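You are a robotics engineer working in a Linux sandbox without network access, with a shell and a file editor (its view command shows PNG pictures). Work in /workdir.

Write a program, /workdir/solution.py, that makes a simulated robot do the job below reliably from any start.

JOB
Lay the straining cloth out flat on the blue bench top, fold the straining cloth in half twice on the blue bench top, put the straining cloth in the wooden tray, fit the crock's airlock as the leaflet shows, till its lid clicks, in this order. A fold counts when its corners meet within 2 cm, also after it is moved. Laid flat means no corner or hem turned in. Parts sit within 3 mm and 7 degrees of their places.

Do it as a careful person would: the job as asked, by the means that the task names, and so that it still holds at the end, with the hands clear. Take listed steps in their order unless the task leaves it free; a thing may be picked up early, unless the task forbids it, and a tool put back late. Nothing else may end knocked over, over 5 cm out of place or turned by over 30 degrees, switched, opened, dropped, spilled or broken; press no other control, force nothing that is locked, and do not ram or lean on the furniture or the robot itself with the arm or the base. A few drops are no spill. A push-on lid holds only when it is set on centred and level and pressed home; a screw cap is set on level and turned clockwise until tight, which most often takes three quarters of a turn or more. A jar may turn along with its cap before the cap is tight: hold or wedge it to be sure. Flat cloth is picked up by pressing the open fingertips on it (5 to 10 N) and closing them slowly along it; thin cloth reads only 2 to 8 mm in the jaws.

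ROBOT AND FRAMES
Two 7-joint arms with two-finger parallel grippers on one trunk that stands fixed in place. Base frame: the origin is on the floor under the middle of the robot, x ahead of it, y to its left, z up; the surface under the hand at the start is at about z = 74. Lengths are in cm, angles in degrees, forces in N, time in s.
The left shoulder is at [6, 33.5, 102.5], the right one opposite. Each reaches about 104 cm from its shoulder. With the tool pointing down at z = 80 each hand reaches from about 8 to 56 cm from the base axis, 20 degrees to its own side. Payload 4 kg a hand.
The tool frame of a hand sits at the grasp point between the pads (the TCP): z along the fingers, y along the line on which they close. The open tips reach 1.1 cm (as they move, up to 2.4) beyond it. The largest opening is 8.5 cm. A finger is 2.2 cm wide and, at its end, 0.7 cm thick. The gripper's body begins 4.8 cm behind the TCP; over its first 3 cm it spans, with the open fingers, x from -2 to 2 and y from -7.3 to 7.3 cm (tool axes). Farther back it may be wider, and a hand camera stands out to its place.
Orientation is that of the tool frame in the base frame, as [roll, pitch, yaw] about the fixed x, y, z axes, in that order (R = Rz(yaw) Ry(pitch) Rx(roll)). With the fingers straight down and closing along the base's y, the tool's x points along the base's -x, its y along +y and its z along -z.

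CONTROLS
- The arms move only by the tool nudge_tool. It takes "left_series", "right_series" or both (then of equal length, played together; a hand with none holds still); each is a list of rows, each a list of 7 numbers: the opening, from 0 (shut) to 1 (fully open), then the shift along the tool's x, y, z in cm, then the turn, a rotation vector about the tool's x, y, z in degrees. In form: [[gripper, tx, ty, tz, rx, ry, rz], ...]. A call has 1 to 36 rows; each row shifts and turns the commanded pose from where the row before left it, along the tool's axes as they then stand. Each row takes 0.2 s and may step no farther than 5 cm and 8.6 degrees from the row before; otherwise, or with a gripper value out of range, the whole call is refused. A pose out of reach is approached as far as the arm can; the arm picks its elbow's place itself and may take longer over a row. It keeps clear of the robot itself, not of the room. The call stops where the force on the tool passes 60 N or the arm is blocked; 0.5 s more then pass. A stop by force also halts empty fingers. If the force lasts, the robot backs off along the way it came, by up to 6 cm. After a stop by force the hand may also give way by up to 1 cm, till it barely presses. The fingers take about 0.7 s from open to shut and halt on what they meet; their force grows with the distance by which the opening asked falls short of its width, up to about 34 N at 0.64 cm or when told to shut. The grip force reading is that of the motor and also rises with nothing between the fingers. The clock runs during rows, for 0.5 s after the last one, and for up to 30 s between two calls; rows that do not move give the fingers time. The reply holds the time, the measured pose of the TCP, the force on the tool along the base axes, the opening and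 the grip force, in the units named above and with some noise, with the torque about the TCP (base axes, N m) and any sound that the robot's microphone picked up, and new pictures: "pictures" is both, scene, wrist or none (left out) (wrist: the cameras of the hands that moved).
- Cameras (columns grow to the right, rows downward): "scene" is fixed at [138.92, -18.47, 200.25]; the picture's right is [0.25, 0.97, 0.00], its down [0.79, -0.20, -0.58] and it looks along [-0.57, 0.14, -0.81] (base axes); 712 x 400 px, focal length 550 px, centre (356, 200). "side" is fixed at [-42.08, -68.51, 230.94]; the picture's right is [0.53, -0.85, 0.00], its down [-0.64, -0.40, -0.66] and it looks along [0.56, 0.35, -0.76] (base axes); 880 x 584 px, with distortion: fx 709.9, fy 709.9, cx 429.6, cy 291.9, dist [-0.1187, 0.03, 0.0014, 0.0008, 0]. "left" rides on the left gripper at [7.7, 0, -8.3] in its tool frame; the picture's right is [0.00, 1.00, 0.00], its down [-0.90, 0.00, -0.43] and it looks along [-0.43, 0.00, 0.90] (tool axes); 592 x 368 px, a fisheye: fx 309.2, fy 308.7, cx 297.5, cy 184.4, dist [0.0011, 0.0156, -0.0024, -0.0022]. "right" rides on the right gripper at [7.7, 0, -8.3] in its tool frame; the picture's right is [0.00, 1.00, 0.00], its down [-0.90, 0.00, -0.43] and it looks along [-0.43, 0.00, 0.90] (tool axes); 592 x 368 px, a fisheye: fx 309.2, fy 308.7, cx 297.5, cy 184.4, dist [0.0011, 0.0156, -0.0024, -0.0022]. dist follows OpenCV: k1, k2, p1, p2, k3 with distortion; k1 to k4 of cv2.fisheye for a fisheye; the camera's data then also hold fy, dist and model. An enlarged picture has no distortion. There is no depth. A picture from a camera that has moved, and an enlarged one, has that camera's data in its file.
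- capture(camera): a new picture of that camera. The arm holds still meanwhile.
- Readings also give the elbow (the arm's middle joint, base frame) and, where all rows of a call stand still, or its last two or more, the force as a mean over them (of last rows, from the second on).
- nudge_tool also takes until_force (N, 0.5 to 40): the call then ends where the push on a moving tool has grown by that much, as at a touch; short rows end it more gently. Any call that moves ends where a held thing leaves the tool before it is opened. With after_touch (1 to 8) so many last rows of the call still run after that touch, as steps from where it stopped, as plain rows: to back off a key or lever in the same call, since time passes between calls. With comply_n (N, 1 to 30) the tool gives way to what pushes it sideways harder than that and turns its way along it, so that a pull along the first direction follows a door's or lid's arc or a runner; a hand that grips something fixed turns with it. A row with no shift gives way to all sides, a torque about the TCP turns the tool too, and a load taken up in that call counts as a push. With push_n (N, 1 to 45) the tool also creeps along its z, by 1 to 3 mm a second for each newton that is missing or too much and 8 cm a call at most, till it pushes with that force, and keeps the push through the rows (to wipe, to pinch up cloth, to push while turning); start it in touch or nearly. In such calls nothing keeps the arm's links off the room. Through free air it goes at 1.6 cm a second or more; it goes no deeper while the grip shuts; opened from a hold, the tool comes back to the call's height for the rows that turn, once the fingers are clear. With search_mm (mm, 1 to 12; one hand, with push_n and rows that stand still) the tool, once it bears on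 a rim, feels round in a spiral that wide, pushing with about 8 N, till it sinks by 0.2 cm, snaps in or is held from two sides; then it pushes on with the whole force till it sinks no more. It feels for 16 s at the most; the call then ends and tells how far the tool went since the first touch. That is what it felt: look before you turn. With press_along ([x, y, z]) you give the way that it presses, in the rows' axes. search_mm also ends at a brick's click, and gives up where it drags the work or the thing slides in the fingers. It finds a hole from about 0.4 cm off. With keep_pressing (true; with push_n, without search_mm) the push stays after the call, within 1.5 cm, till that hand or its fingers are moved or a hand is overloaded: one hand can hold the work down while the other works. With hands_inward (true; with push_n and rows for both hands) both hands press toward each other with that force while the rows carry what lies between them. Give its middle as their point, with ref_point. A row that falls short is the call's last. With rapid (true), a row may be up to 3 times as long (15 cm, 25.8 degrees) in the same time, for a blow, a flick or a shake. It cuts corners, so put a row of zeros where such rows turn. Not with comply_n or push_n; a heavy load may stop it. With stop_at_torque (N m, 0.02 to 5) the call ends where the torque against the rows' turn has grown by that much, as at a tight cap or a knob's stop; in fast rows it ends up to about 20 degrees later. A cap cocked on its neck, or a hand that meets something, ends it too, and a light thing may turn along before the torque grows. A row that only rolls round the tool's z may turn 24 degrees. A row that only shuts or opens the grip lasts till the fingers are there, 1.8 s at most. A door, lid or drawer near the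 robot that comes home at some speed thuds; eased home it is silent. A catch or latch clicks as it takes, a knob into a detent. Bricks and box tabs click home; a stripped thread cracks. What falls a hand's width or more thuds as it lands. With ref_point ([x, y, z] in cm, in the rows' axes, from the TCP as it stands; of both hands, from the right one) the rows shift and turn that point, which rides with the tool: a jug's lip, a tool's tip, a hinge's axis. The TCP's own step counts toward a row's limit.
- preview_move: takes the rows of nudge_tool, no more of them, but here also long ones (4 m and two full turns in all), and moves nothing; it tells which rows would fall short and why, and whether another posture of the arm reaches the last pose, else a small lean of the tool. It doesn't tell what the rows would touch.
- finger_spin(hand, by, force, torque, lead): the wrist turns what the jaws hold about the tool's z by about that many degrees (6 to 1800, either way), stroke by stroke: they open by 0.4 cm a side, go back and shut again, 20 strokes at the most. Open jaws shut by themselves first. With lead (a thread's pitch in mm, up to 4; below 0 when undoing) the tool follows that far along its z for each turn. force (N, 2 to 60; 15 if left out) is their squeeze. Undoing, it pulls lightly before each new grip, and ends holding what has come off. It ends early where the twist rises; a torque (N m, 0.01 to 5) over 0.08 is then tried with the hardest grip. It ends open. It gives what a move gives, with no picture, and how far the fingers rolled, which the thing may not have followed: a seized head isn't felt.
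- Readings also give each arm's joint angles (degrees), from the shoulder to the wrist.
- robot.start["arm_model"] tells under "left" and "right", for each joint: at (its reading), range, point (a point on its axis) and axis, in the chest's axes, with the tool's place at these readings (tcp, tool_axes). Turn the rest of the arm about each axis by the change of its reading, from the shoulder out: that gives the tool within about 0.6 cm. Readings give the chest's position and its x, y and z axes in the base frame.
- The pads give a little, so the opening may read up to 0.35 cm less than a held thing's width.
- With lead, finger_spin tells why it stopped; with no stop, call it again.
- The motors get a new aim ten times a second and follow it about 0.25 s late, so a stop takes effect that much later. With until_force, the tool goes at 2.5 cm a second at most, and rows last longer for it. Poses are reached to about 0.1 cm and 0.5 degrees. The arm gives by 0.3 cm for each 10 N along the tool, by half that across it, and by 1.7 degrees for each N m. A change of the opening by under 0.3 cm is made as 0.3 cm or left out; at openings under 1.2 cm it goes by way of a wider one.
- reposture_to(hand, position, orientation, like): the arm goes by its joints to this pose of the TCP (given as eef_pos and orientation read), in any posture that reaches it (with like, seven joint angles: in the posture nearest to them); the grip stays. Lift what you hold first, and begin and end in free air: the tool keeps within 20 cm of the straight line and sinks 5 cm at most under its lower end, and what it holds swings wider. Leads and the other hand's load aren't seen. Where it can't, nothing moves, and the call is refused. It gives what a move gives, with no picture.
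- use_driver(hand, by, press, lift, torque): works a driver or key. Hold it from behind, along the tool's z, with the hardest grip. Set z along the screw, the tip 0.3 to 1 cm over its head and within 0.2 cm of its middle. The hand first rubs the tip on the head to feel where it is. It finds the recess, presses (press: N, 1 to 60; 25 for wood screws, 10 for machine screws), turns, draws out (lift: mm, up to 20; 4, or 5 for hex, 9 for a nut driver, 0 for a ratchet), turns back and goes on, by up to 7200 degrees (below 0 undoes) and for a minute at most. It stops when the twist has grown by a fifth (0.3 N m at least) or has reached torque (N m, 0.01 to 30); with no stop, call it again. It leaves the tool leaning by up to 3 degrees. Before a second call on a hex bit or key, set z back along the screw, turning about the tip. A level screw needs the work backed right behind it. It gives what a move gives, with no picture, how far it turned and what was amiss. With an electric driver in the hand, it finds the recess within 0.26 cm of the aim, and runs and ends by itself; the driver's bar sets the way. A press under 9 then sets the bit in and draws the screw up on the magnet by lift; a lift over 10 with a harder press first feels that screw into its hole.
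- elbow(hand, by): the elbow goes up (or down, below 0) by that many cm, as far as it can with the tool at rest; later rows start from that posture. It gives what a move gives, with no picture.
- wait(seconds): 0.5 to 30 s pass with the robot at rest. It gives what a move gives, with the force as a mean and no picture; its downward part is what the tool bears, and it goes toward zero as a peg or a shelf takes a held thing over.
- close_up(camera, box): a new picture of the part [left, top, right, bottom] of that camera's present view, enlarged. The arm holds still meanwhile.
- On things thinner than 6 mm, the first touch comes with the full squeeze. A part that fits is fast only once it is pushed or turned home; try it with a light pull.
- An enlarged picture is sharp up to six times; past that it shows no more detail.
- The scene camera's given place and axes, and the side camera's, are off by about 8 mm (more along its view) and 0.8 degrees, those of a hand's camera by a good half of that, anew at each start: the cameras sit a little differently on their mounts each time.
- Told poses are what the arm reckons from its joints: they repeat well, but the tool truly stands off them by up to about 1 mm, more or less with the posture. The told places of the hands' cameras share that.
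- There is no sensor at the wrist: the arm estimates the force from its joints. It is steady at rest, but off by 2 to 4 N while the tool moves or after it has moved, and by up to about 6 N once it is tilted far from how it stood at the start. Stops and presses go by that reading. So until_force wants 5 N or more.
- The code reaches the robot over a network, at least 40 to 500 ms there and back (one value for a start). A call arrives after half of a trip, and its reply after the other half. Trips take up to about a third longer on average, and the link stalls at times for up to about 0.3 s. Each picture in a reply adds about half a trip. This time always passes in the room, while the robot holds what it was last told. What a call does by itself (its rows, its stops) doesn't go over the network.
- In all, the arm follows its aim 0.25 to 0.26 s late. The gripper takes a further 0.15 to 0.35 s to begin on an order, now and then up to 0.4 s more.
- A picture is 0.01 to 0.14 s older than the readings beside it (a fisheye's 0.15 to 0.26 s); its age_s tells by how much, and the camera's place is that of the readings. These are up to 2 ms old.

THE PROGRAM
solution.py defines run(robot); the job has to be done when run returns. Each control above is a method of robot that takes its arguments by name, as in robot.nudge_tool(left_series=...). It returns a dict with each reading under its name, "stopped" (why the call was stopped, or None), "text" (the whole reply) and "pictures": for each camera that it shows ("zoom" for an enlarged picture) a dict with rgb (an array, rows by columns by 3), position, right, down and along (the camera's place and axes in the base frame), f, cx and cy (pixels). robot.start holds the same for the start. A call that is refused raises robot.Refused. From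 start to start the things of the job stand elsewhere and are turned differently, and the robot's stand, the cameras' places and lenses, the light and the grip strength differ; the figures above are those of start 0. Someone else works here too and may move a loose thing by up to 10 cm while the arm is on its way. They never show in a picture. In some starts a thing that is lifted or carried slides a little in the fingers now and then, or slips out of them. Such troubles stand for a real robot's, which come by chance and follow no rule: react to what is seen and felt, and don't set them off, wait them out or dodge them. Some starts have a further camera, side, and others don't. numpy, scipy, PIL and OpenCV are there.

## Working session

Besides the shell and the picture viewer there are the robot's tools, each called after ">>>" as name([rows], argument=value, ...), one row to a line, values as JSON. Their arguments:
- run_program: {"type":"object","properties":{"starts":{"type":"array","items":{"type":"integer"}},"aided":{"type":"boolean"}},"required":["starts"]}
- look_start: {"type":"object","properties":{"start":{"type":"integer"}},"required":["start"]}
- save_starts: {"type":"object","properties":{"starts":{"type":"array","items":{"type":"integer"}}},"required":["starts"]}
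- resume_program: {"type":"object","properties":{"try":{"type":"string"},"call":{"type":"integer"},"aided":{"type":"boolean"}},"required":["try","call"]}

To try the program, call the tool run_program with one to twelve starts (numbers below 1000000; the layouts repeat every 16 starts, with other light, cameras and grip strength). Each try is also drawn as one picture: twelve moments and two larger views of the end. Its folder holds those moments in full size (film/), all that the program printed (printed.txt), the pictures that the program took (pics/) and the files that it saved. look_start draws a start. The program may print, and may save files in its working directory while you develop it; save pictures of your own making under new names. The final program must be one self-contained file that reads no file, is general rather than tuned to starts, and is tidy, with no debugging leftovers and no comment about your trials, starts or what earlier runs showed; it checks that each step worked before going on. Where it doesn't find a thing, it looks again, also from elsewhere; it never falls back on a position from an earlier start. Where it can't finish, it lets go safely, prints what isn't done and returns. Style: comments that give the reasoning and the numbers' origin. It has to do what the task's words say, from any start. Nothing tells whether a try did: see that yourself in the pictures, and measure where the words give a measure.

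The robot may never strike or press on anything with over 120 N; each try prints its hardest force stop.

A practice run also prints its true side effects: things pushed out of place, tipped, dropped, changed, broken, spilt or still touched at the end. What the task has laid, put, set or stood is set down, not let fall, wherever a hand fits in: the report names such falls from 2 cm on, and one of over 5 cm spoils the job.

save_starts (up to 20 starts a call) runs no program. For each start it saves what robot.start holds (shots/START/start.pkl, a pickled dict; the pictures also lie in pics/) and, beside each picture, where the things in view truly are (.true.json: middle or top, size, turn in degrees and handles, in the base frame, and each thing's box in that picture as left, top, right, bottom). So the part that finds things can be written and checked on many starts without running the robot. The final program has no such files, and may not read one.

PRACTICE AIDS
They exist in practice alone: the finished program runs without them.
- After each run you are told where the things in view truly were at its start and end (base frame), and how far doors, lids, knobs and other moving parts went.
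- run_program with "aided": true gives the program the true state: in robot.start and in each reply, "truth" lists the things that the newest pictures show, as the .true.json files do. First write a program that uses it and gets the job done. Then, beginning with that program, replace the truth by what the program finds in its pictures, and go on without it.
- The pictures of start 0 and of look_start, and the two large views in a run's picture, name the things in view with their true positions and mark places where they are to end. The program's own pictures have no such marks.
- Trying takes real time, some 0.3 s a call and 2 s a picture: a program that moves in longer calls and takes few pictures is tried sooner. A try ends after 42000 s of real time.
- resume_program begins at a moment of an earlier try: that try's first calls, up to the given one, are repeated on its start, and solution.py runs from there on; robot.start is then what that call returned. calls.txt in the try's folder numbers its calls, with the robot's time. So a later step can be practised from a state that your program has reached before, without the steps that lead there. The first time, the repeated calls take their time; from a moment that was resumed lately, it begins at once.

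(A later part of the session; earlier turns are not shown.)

```bash
cd /workdir; cat dev/lib2.py dev/lib3.py
```

```text
from scipy import ndimage as ndi
SIDE={'left':1,'right':-1}
CW,CL=34.4,38.5
def unit(v): 
    v=np.array(v,float); return v/np.linalg.norm(v)
def dirv(a): return np.array([math.cos(math.radians(a)),math.sin(math.radians(a))])
def ang(v): return math.degrees(math.atan2(v[1],v[0]))
def wrap(a): return (a+180)%360-180
def arm_state(h,p,R):
    S=np.array([6,33.5*SIDE[h],102.5]); W=p-30.95*R[:,2]; d=np.linalg.norm(W-S); u=(W-S)/d
    dd=min(d,73.4); a=(42.08**2-31.43**2+dd*dd)/(2*dd)
    up=unit(np.array([0,0,1.])-u*u[2]); E=S+u*a+up*math.sqrt(max(0,42.08**2-a*a))
    f=unit(W-E); q6=math.degrees(math.acos(np.clip(f@R[:,2],-1,1)))
    ax=np.cross(f,R[:,2]); phi=math.degrees(math.atan2(np.cross(R[:,1],ax)@R[:,2],R[:,1]@ax))
    return d,q6,(phi*SIDE[h])%360
def hand_balls(gap):
    t=tip_len(gap); o=[]
    for s in (1,-1):
        o+=[(0,s*(gap/2+0.3),t-0.8,1.1),(0,s*(gap/2+0.6),t-2.5,1.3),(0,s*(gap/2+1.3),t-4.5,1.7),(0,s*(3.6+gap*0.2),-5.0,2.0),(0,s*(3.6+gap*0.2),-7,2.1)]
    o+=[(0,0,-9,4.0),(0,0,-13,4.5),(0,0,-18,4.7),(0,0,-24,4.7),(0,0,-30,5),(8.2,0,-9.5,3.0),(5.5,2.5,-15.5,3),(5.5,-2.5,-15.5,3)]
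    return np.array(o)
def clearance(p,R,gap,obst):
    B=hand_balls(gap); P=p+B[:,:3]@R.T; c=99
    for (x,y,r,top) in obst:
        dh=np.hypot(P[:,0]-x,P[:,1]-y)-r; dv=P[:,2]-top
        d=np.where((dh>0)&(dv>0),np.hypot(dh,dv),np.maximum(dh,dv))-B[:,3]
        c=min(c,d.min())
    return c
def reach_tilt(h,xy,z,yaw,t0=0,lim=69):
    for t in range(t0,60,2):
        R=down(yaw,t)
        if arm_state(h,tcp_for(xy,R,0,z),R)[0]<lim: return t
    return 60
def chroma(im):
    f=cv2.GaussianBlur(im.astype(np.float32),(0,0),1.0)+3
    return np.log(f[...,2]/f[...,0]),np.log(f[...,1]/f[...,0]),f
class Map:
    def __init__(s,pic,c,half,z=74.2,ppc=10):
        s.o=np.array([c[0]-half,c[1]-half]); s.ppc=ppc
        s.im=ortho(pic,s.o[0],s.o[0]+2*half,s.o[1],s.o[1]+2*half,z,ppc)
    def xy(s,ij): return s.o+np.asarray(ij)/s.ppc
    def ij(s,xy): return (np.asarray(xy)-s.o)*s.ppc
    def at(s,m,xy):
        ij=s.ij(xy); return ndi.map_coordinates(m.astype(np.float32),[ij[...,0],ij[...,1]],order=0)
def disk(r): return cv2.getStructuringElement(cv2.MORPH_ELLIPSE,(2*r+1,2*r+1))
def cloth_mask(M,c,edge):
    br,gr,f=chroma(M.im)
    valid=M.im.max(2)>0; valid[:max(0,int(M.ij([edge+0.5,0])[0]))]=0
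    red=(gr<-0.35)&(br-gr>-0.3)&valid&(f.max(2)>60)
    red=cv2.morphologyEx(red.astype(np.uint8),cv2.MORPH_OPEN,disk(1))>0
    near=(cv2.dilate(red.astype(np.uint8),disk(10))>0)&(gr>-0.2)&valid
    cb=np.median(br[near]); cg=np.median(gr[near]); bb=np.percentile(br[valid],75); D=bb-cb
    cream=(br<cb+0.3*D)&(gr>cg-0.13)&(gr<cg+0.12)&(f.max(2)>70)&valid
    sure=cv2.morphologyEx((red|cream).astype(np.uint8),cv2.MORPH_CLOSE,disk(3))
    core,n=ndi.label(cv2.erode(ndi.binary_fill_holes(sure).astype(np.uint8),disk(10)))
    k=np.bincount(core[(core>0)&near]).argmax()
    zone=cv2.dilate((core==k).astype(np.uint8),disk(24))>0
    mk=np.zeros(br.shape,np.int32)
    other=(br>cb+0.55*D)|~valid|~zone|(cv2.erode(((gr<cg-0.17)&~red).astype(np.uint8),disk(4))>0)
    mk[other]=1; mk[(cv2.erode(sure,disk(1))>0)&zone]=2
    mk=cv2.watershed(np.ascontiguousarray(M.im),mk)
    m=cv2.morphologyEx((mk==2).astype(np.uint8),cv2.MORPH_OPEN,disk(2))
    lab,n=ndi.label(m); m=ndi.binary_fill_holes(lab==np.bincount(lab[(core==k)&(lab>0)]).argmax())
    return m,red&(cv2.erode(m.astype(np.uint8),disk(1))>0)
def hem_ends(M,m,red):
    from scipy.cluster.hierarchy import linkage,fcluster
    P=M.xy(np.argwhere(red[::2,::2])*2); Z=linkage(P,'single')
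    lab=fcluster(Z,max(4.5,Z[-1,2]-0.01),'distance'); best=None
    for k in set(lab):
        Q=P[lab==k]; D=np.linalg.norm(Q[:,None]-Q[None],axis=2); i,j=np.unravel_index(D.argmax(),D.shape)
        if best is None or D[i,j]>best[0]:
            e=[]
            for q in (i,j):
                a=Q[D[q]<2.5].mean(0); bq=Q[D[q]<6].mean(0); u=unit(a-bq+1e-3*(Q[q]-Q.mean(0))); e.append((a-0.3*u,u))
            best=(D[i,j],e)
    return sorted(best[1],key=lambda p:-p[0][1])
def pinch_site(h,M,m,tip,gap,obst):
    """nearest place to tip where both fingertips rest on cloth"""
    tip,out=tip
    gx=np.arange(-6,6.01,0.3); C=tip+np.stack(np.meshgrid(gx,gx),-1).reshape(-1,2)
    best=None
    for yaw in np.arange(-30,121,15)*SIDE[h]:
        u=dirv(yaw); v=dirv(yaw+90)
        foot=np.array([a*u+s*(gap/2+0.6)*v for s in(1,-1) for a in(-0.7,0,0.7)]+[k*v for k in(-1,0,1)])
        ok=M.at(m,C[:,None]+foot[None]).min(1)>0
        if not ok.any(): continue
        d=np.linalg.norm(C-tip,axis=1)+99*~ok; c=C[d.argmin()]
        for tilt in (0,10,20,30):
            R=down(yaw,tilt); p=tcp_for(c,R,gap,74); dd,q6,phi=arm_state(h,p,R)
            cost=d.min()+1.5*abs(v@out)+0.02*tilt+0.004*abs(yaw)+3*max(0,dd-69)+0.3*max(0,10-phi)+9*(phi>250)+0.1*max(0,20-q6)+2*max(0,1.5-clearance(p,R,gap,obst))
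            cost+=0.3*max(0,-SIDE[h]*(-R[1,2])*25-2)
            if best is None or cost<best[0]: best=(cost,c,yaw,tilt)
    return best
def pinch2(b,spots,gap,push=7,z0=82,anchor=None,nst=3):
    """spots: hand->(xy,R); anchor: hand->unit xy vector toward the finger that stays"""
    g=gap/8.5
    b.path({h:[(tcp_for(xy,R,gap,z0),R,g),(tcp_for(xy,R,gap,74.4),R,g)] for h,(xy,R) in spots.items()}, step=3)
    pa=[float(x) for x in unit(np.mean([R.T@[0,0,-1] for _,R in spots.values()],0))]
    plan={}
    for h in spots:
        p=b.cmd[h][0].copy(); w=[(None,None,g,5)]
        for k in range(nst):
            if anchor: p=p+np.r_[anchor[h],0]*gap/2/nst; w.append((p,None,None))
            w.append((None,None,g*(1-(k+1)/nst)))
        plan[h]=w+[(None,None,0,1)]
    b.path(plan,push_n=push,press_along=pa); st(b,'shut',spots)
    for h,(xy,R) in spots.items():
        b.cmd[h]=(b.cmd[h][0],R)
def tipxy(b,h):
    p,R=b.cmd[h]; return (p+R[:,2]*2.4)[:2]
def tcp_mid(xy,R,z):
    """TCP such that the middle of the shut tips is over xy and lowest edge at z"""
    p=np.r_[xy,z]-R[:,2]*2.4; p[2]+=1.1*abs(R[2,0]); return p
CROCKS=[(62.9,17.5),(70.9,22.9),(74.3,15.8),(71.4,21.3),(73.3,20.7),(69.8,44.1),(63.5,31.7),(70.5,38.8),(66,16.4),(73.4,18.1),(72.6,26.8),(69.7,7.4),(72.3,18.3),(67.6,15.7),(68.7,12.4),(64.2,12.6)]
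REC=[]
def rec(tag,r):
    REC.append((tag,r)); pickle.dump(REC,open('rec.pkl','wb')); return r
def hand(az,lean=0): return down(az+180,-lean)
def shoulder(h): return np.array([6,33.5*SIDE[h],102.5])
def span(h,tip,R): return np.linalg.norm(np.array(tip)-33.35*R[:,2]-shoulder(h))
def fit(h,tip,R,lo=29,hi=68):
    """R leaned toward/away from the shoulder as little as reach needs"""
    d=span(h,tip,R)
    if lo<=d<=hi: return R
    u=np.array(tip)-shoulder(h); u[2]=0; ax=np.cross(unit(u),[0,0,1])*(1 if d>hi else -1)
    for t in range(1,80):
        Q=Rot.from_rotvec(ax*math.radians(t)).as_matrix()@R
        if lo<=span(h,tip,Q)<=hi: break
    return Q
def lean_for(h,tip,az,pref=0,lo=29,hi=68.5):
    for t in sorted(range(-45,75),key=lambda t:abs(t-pref)):
        if lo<=span(h,tip,hand(az,t))<=hi: return t
    return None
def at(tip,R,g=None,gap=0):
    """waypoint with the middle of the tips over tip[:2], lowest edge at tip[2]"""
    p=np.array(tip,float)-R[:,2]*tip_len(gap); p[2]+=1.1*abs(R[2,0])+(gap/2+0.7)*abs(R[2,1]); return (p,R,g)
def tip_of(b,h):
    p,R=b.cmd[h]; return p+R[:,2]*2.4
def cam_pose(pos,az,lean=25.5):
    R=hand(az,lean); return (np.array(pos,float)-R@[7.7,0,-8.3],R,1)
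def az_of(R): return ang(-np.cross(R[:,1],[0,0,1]))
def unwind(b):
    plan={}
    for h in H2:
        s=np.sign(b.last[h+'_joint angles'][6])*SIDE[h]; p0=b.cmd[h][0]; p1=np.array([45,30*SIDE[h],110.])
        plan[h]=[(p0+(p1-p0)*k,hand(180+s*180*k,0),1) for k in (1/3,2/3,1)]
    b.go(plan,turn=8.5)
PARK={'left':([40,33,108],hand(0,10),None),'right':([40,-38,108],hand(0,10),None)}
def up(b,h,z):
    p=b.cmd[h][0].copy(); p[2]=max(p[2],z); return (p,None,None)
FIX={h:np.zeros(6) for h in H2}
def zoomed(b,h,P,half,tag):
    r=rec(tag,zoom_at(b,h,P,half)); return corrected(r['pictures']['zoom'],FIX[h]),r
def look_cloth(b,c,tag,half=27,ht=55):
    b.go({'left':[up(b,'left',95),PARK['left']],'right':[up(b,'right',95),cam_pose([c[0]-ht/5,c[1],74+ht],0)]},step=4.9,turn=8.5)
    pic,r=zoomed(b,'right',[c[0],c[1],74],half,tag); t=cloth(r)
    log('LOOK',tag,'t',b.last['time'],t['own_corners'],'top',t['top_z'],'open',t['lies_open'])
    return pic,np.array(t['own_corners']),t
def survey(b,T):
    pics={h:[] for h in H2}
    for n,(az,z,lean) in enumerate(((0,122,25),(80,122,25),(80,111,10),(-80,111,10),(-80,122,25))):
        b.go({h:([cam_pose([52,21*SIDE[h],115],0,10)] if n==3 else [])+[cam_pose([52,21*SIDE[h],z],az,lean),(None,None,None)] for h in H2},step=4.9,turn=8.5)
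        for h in H2:
            r=rec('cal%d'%n+h,b.r.capture(camera=h)); T.update(truth(r)); pics[h].append(r['pictures'][h])
    for h in H2:
        FIX[h],n,m,X=calibrate(pics[h],(58,21*SIDE[h])); log('CAL',h,FIX[h].round(2),n,m)
def hands_apart(pa,pb):
    A,B=[hand_balls(g) for _,_,g in (pa,pb)]
    P=pa[0]+A[:,:3]@pa[1].T; Q=pb[0]+B[:,:3]@pb[1].T
    return (np.linalg.norm(P[:,None]-Q[None],axis=2)-A[:,3][:,None]-B[:,3][None]).min()
def sites(h,M,m,tip,gap,obst):
    tip,out=tip
    gx=np.arange(-6,6.01,0.3); C=tip+np.stack(np.meshgrid(gx,gx),-1).reshape(-1,2); res=[]
    for az in range(-90,91,15):
        u=dirv(az); v=dirv(az+90)
        foot=np.array([a*u+s*(gap/2+0.6)*v for s in(1,-1) for a in(-0.7,0,0.7)]+[k*v for k in(-1,0,1)])
        ok=M.at(m,C[:,None]+foot[None]).min(1)>0
        if not ok.any(): continue
        d=np.linalg.norm(C-tip,axis=1)+99*~ok; c=C[d.argmin()]
        for lean in (-15,0,15,25,35):
            R=hand(az,lean); p=tcp_for(c,R,gap,74); dd=span(h,np.r_[c,74],R)
            cost=d.min()+1.0*abs(v@out)+0.02*abs(lean-10)+0.004*abs(az)+3*max(0,dd-68.5)+3*max(0,29-dd)+2*max(0,1.5-clearance(p,R,gap,obst))
            res.append((cost,c,az,lean,(p,R,gap)))
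    return sorted(res,key=lambda q:q[0])
def pick_pair(L,Rr):
    return min(((a[0]+c[0]+2*max(0,4-hands_apart(a[4],c[4])),a,c) for a in L[:25] for c in Rr[:25]),key=lambda q:q[0])
RNG=np.random.default_rng(0)
def stroke(b,hs,g0,g1,shift,push,rows):
    """open or close from g0 to g1 in timed rows, pressing on the bench"""
    pa=[float(x) for x in unit(np.mean([b.cmd[h][1].T@[0,0,-1] for h in hs],0))]; plan={}
    for h in hs:
        p,R=b.cmd[h]; w=[(None,None,None,4)]; sh=np.r_[shift[h],0] if shift else R[:,0]*[0.1,0.1,0]
        for k in np.arange(1,rows+1)/rows:
            g=g0+(g1-g0)*k; w.append((p+sh*k-R[:,2]*(tip_len(g)-tip_len(g0)),None,g/8.5))
        plan[h]=w+[(w[-1][0]+R[:,0]*[0.02,0.02,0],None,None,2)]
    b.path(plan,push_n=push,press_along=pa)
def gaps(b,hs): return ' '.join('%s=%.2f/%d'%(h[0],b.last[h+'_finger_gap'],b.last[h+'_gripper_force']) for h in hs)
def grab(b,spots,gap,inward,anchor=None,tag='',need=0.07,push=7,grow=0.8):
    todo=dict(spots); z0=84
    for n in range(4):
        g=gap/8.5; style=int(RNG.integers(2))
        b.go({h:[(tcp_for(xy,R,gap,z0),R,g),(tcp_for(xy,R,gap,76.5),R,g)] for h,(xy,R) in todo.items()},step=4.5,turn=8.5)
        b.path({h:[(tcp_for(xy,R,gap,74.4+need/2),R,g)] for h,(xy,R) in todo.items()},step=1.1); t0=b.last['time']
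        g1=1.3 if style else 0
        stroke(b,todo,gap,g1,anchor and {h:anchor[h]*(gap-g1)/2 for h in todo},push,int(gap*1.6)); s1=gaps(b,todo); plan={}
        for h in todo:
            p=b.cmd[h][0]+[0,0,0.04*push-0.05]; gg=b.last[h+'_finger_gap']; weak=not style and b.last[h+'_gripper_force']<15
            plan[h]=[(p,None,(gg+0.5)/8.5 if weak else None),(None,None,None),(None,None,0),(None,None,0,2)]
        b.path(plan); s2=gaps(b,todo)
        log('PINCH',tag,n,'style',style,'gap0 %.1f'%gap,'push',push,'|',s1,'|',s2,'dt',round(b.last['time']-t0,1))
        todo={h:(xy+inward[h]*0.6,R) for h,(xy,R) in todo.items() if b.last[h+'_finger_gap']<need}
        if not todo: return True
        if n==3: break
        if need>0.1: stroke(b,todo,0.5,gap,None,4,int(gap*1.2))
        gap=min(8.4,gap+grow); z0=77; push=min(10,push+1)
        b.path({h:[(b.cmd[h][0]+[0,0,2],None,None)] for h in todo})
    return False
def unpinch(b,hs,gap,out):
    stroke(b,hs,0.4,gap,out and {h:out[h]*gap/2 for h in hs},4,int(gap*1.4))
    b.path({h:[(b.cmd[h][0]+[0,0,1],None,None),(b.cmd[h][0]+[0,0,10],None,None)] for h in hs})
def holding(b,hs=H2): return all(b.last[h+'_finger_gap']>0.06 for h in hs)
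def let_go(b,hs,gap=3.0,out=None):
    plan={}
    for h in hs:
        p=b.cmd[h][0]; o=np.r_[out[h],0] if out else np.zeros(3)
        plan[h]=[(p+o*gap/2,None,gap/8.5,3),(None,None,None,1),(p+o*gap/2+[0,0,2],None,None,2),(p+o*gap/2+[0,0,10],None,None)]
    b.path(plan)
def slide(b,spots,moves,push=5,gap=0):
    b.go({h:[at(np.r_[xy,82],R,gap/8.5,gap),at(np.r_[xy,74.7],R,gap/8.5,gap)] for h,(xy,R) in spots.items()},step=4.5,turn=8.5,tol=0.5)
    pa=[float(x) for x in unit(np.mean([R.T@[0,0,-1] for _,R in spots.values()],0))]
    b.path({h:[(None,None,None,5),(b.cmd[h][0]+np.r_[moves[h],0],None,None,3),(None,None,None,1)] for h in spots},step=1,push_n=push,press_along=pa); st(b,'slid',spots)
    for h,(xy,R) in spots.items(): b.cmd[h]=(b.cmd[h][0],R)
    b.path({h:[(b.cmd[h][0]+[0,0,1],None,None),(b.cmd[h][0]+[0,0,10],None,None)] for h in spots})
def lay_curve(L,drag=3):
    """(distance from the end, height) of the held edge"""
    return [(L+3+drag,L+2),(L-3+drag,L-3),(L*0.5+drag,L*0.58),(5+drag/2,5),(2,1.5),(0,0.35)]
def near_far(C):
    hems=[(0,1,3,2),(3,2,0,1)]
    i,j,k,l=min(hems,key=lambda q:C[q[0],0]+C[q[1],0])
    if C[i,1]<C[j,1]: i,j,k,l=j,i,l,k
    return i,j,k,l
```

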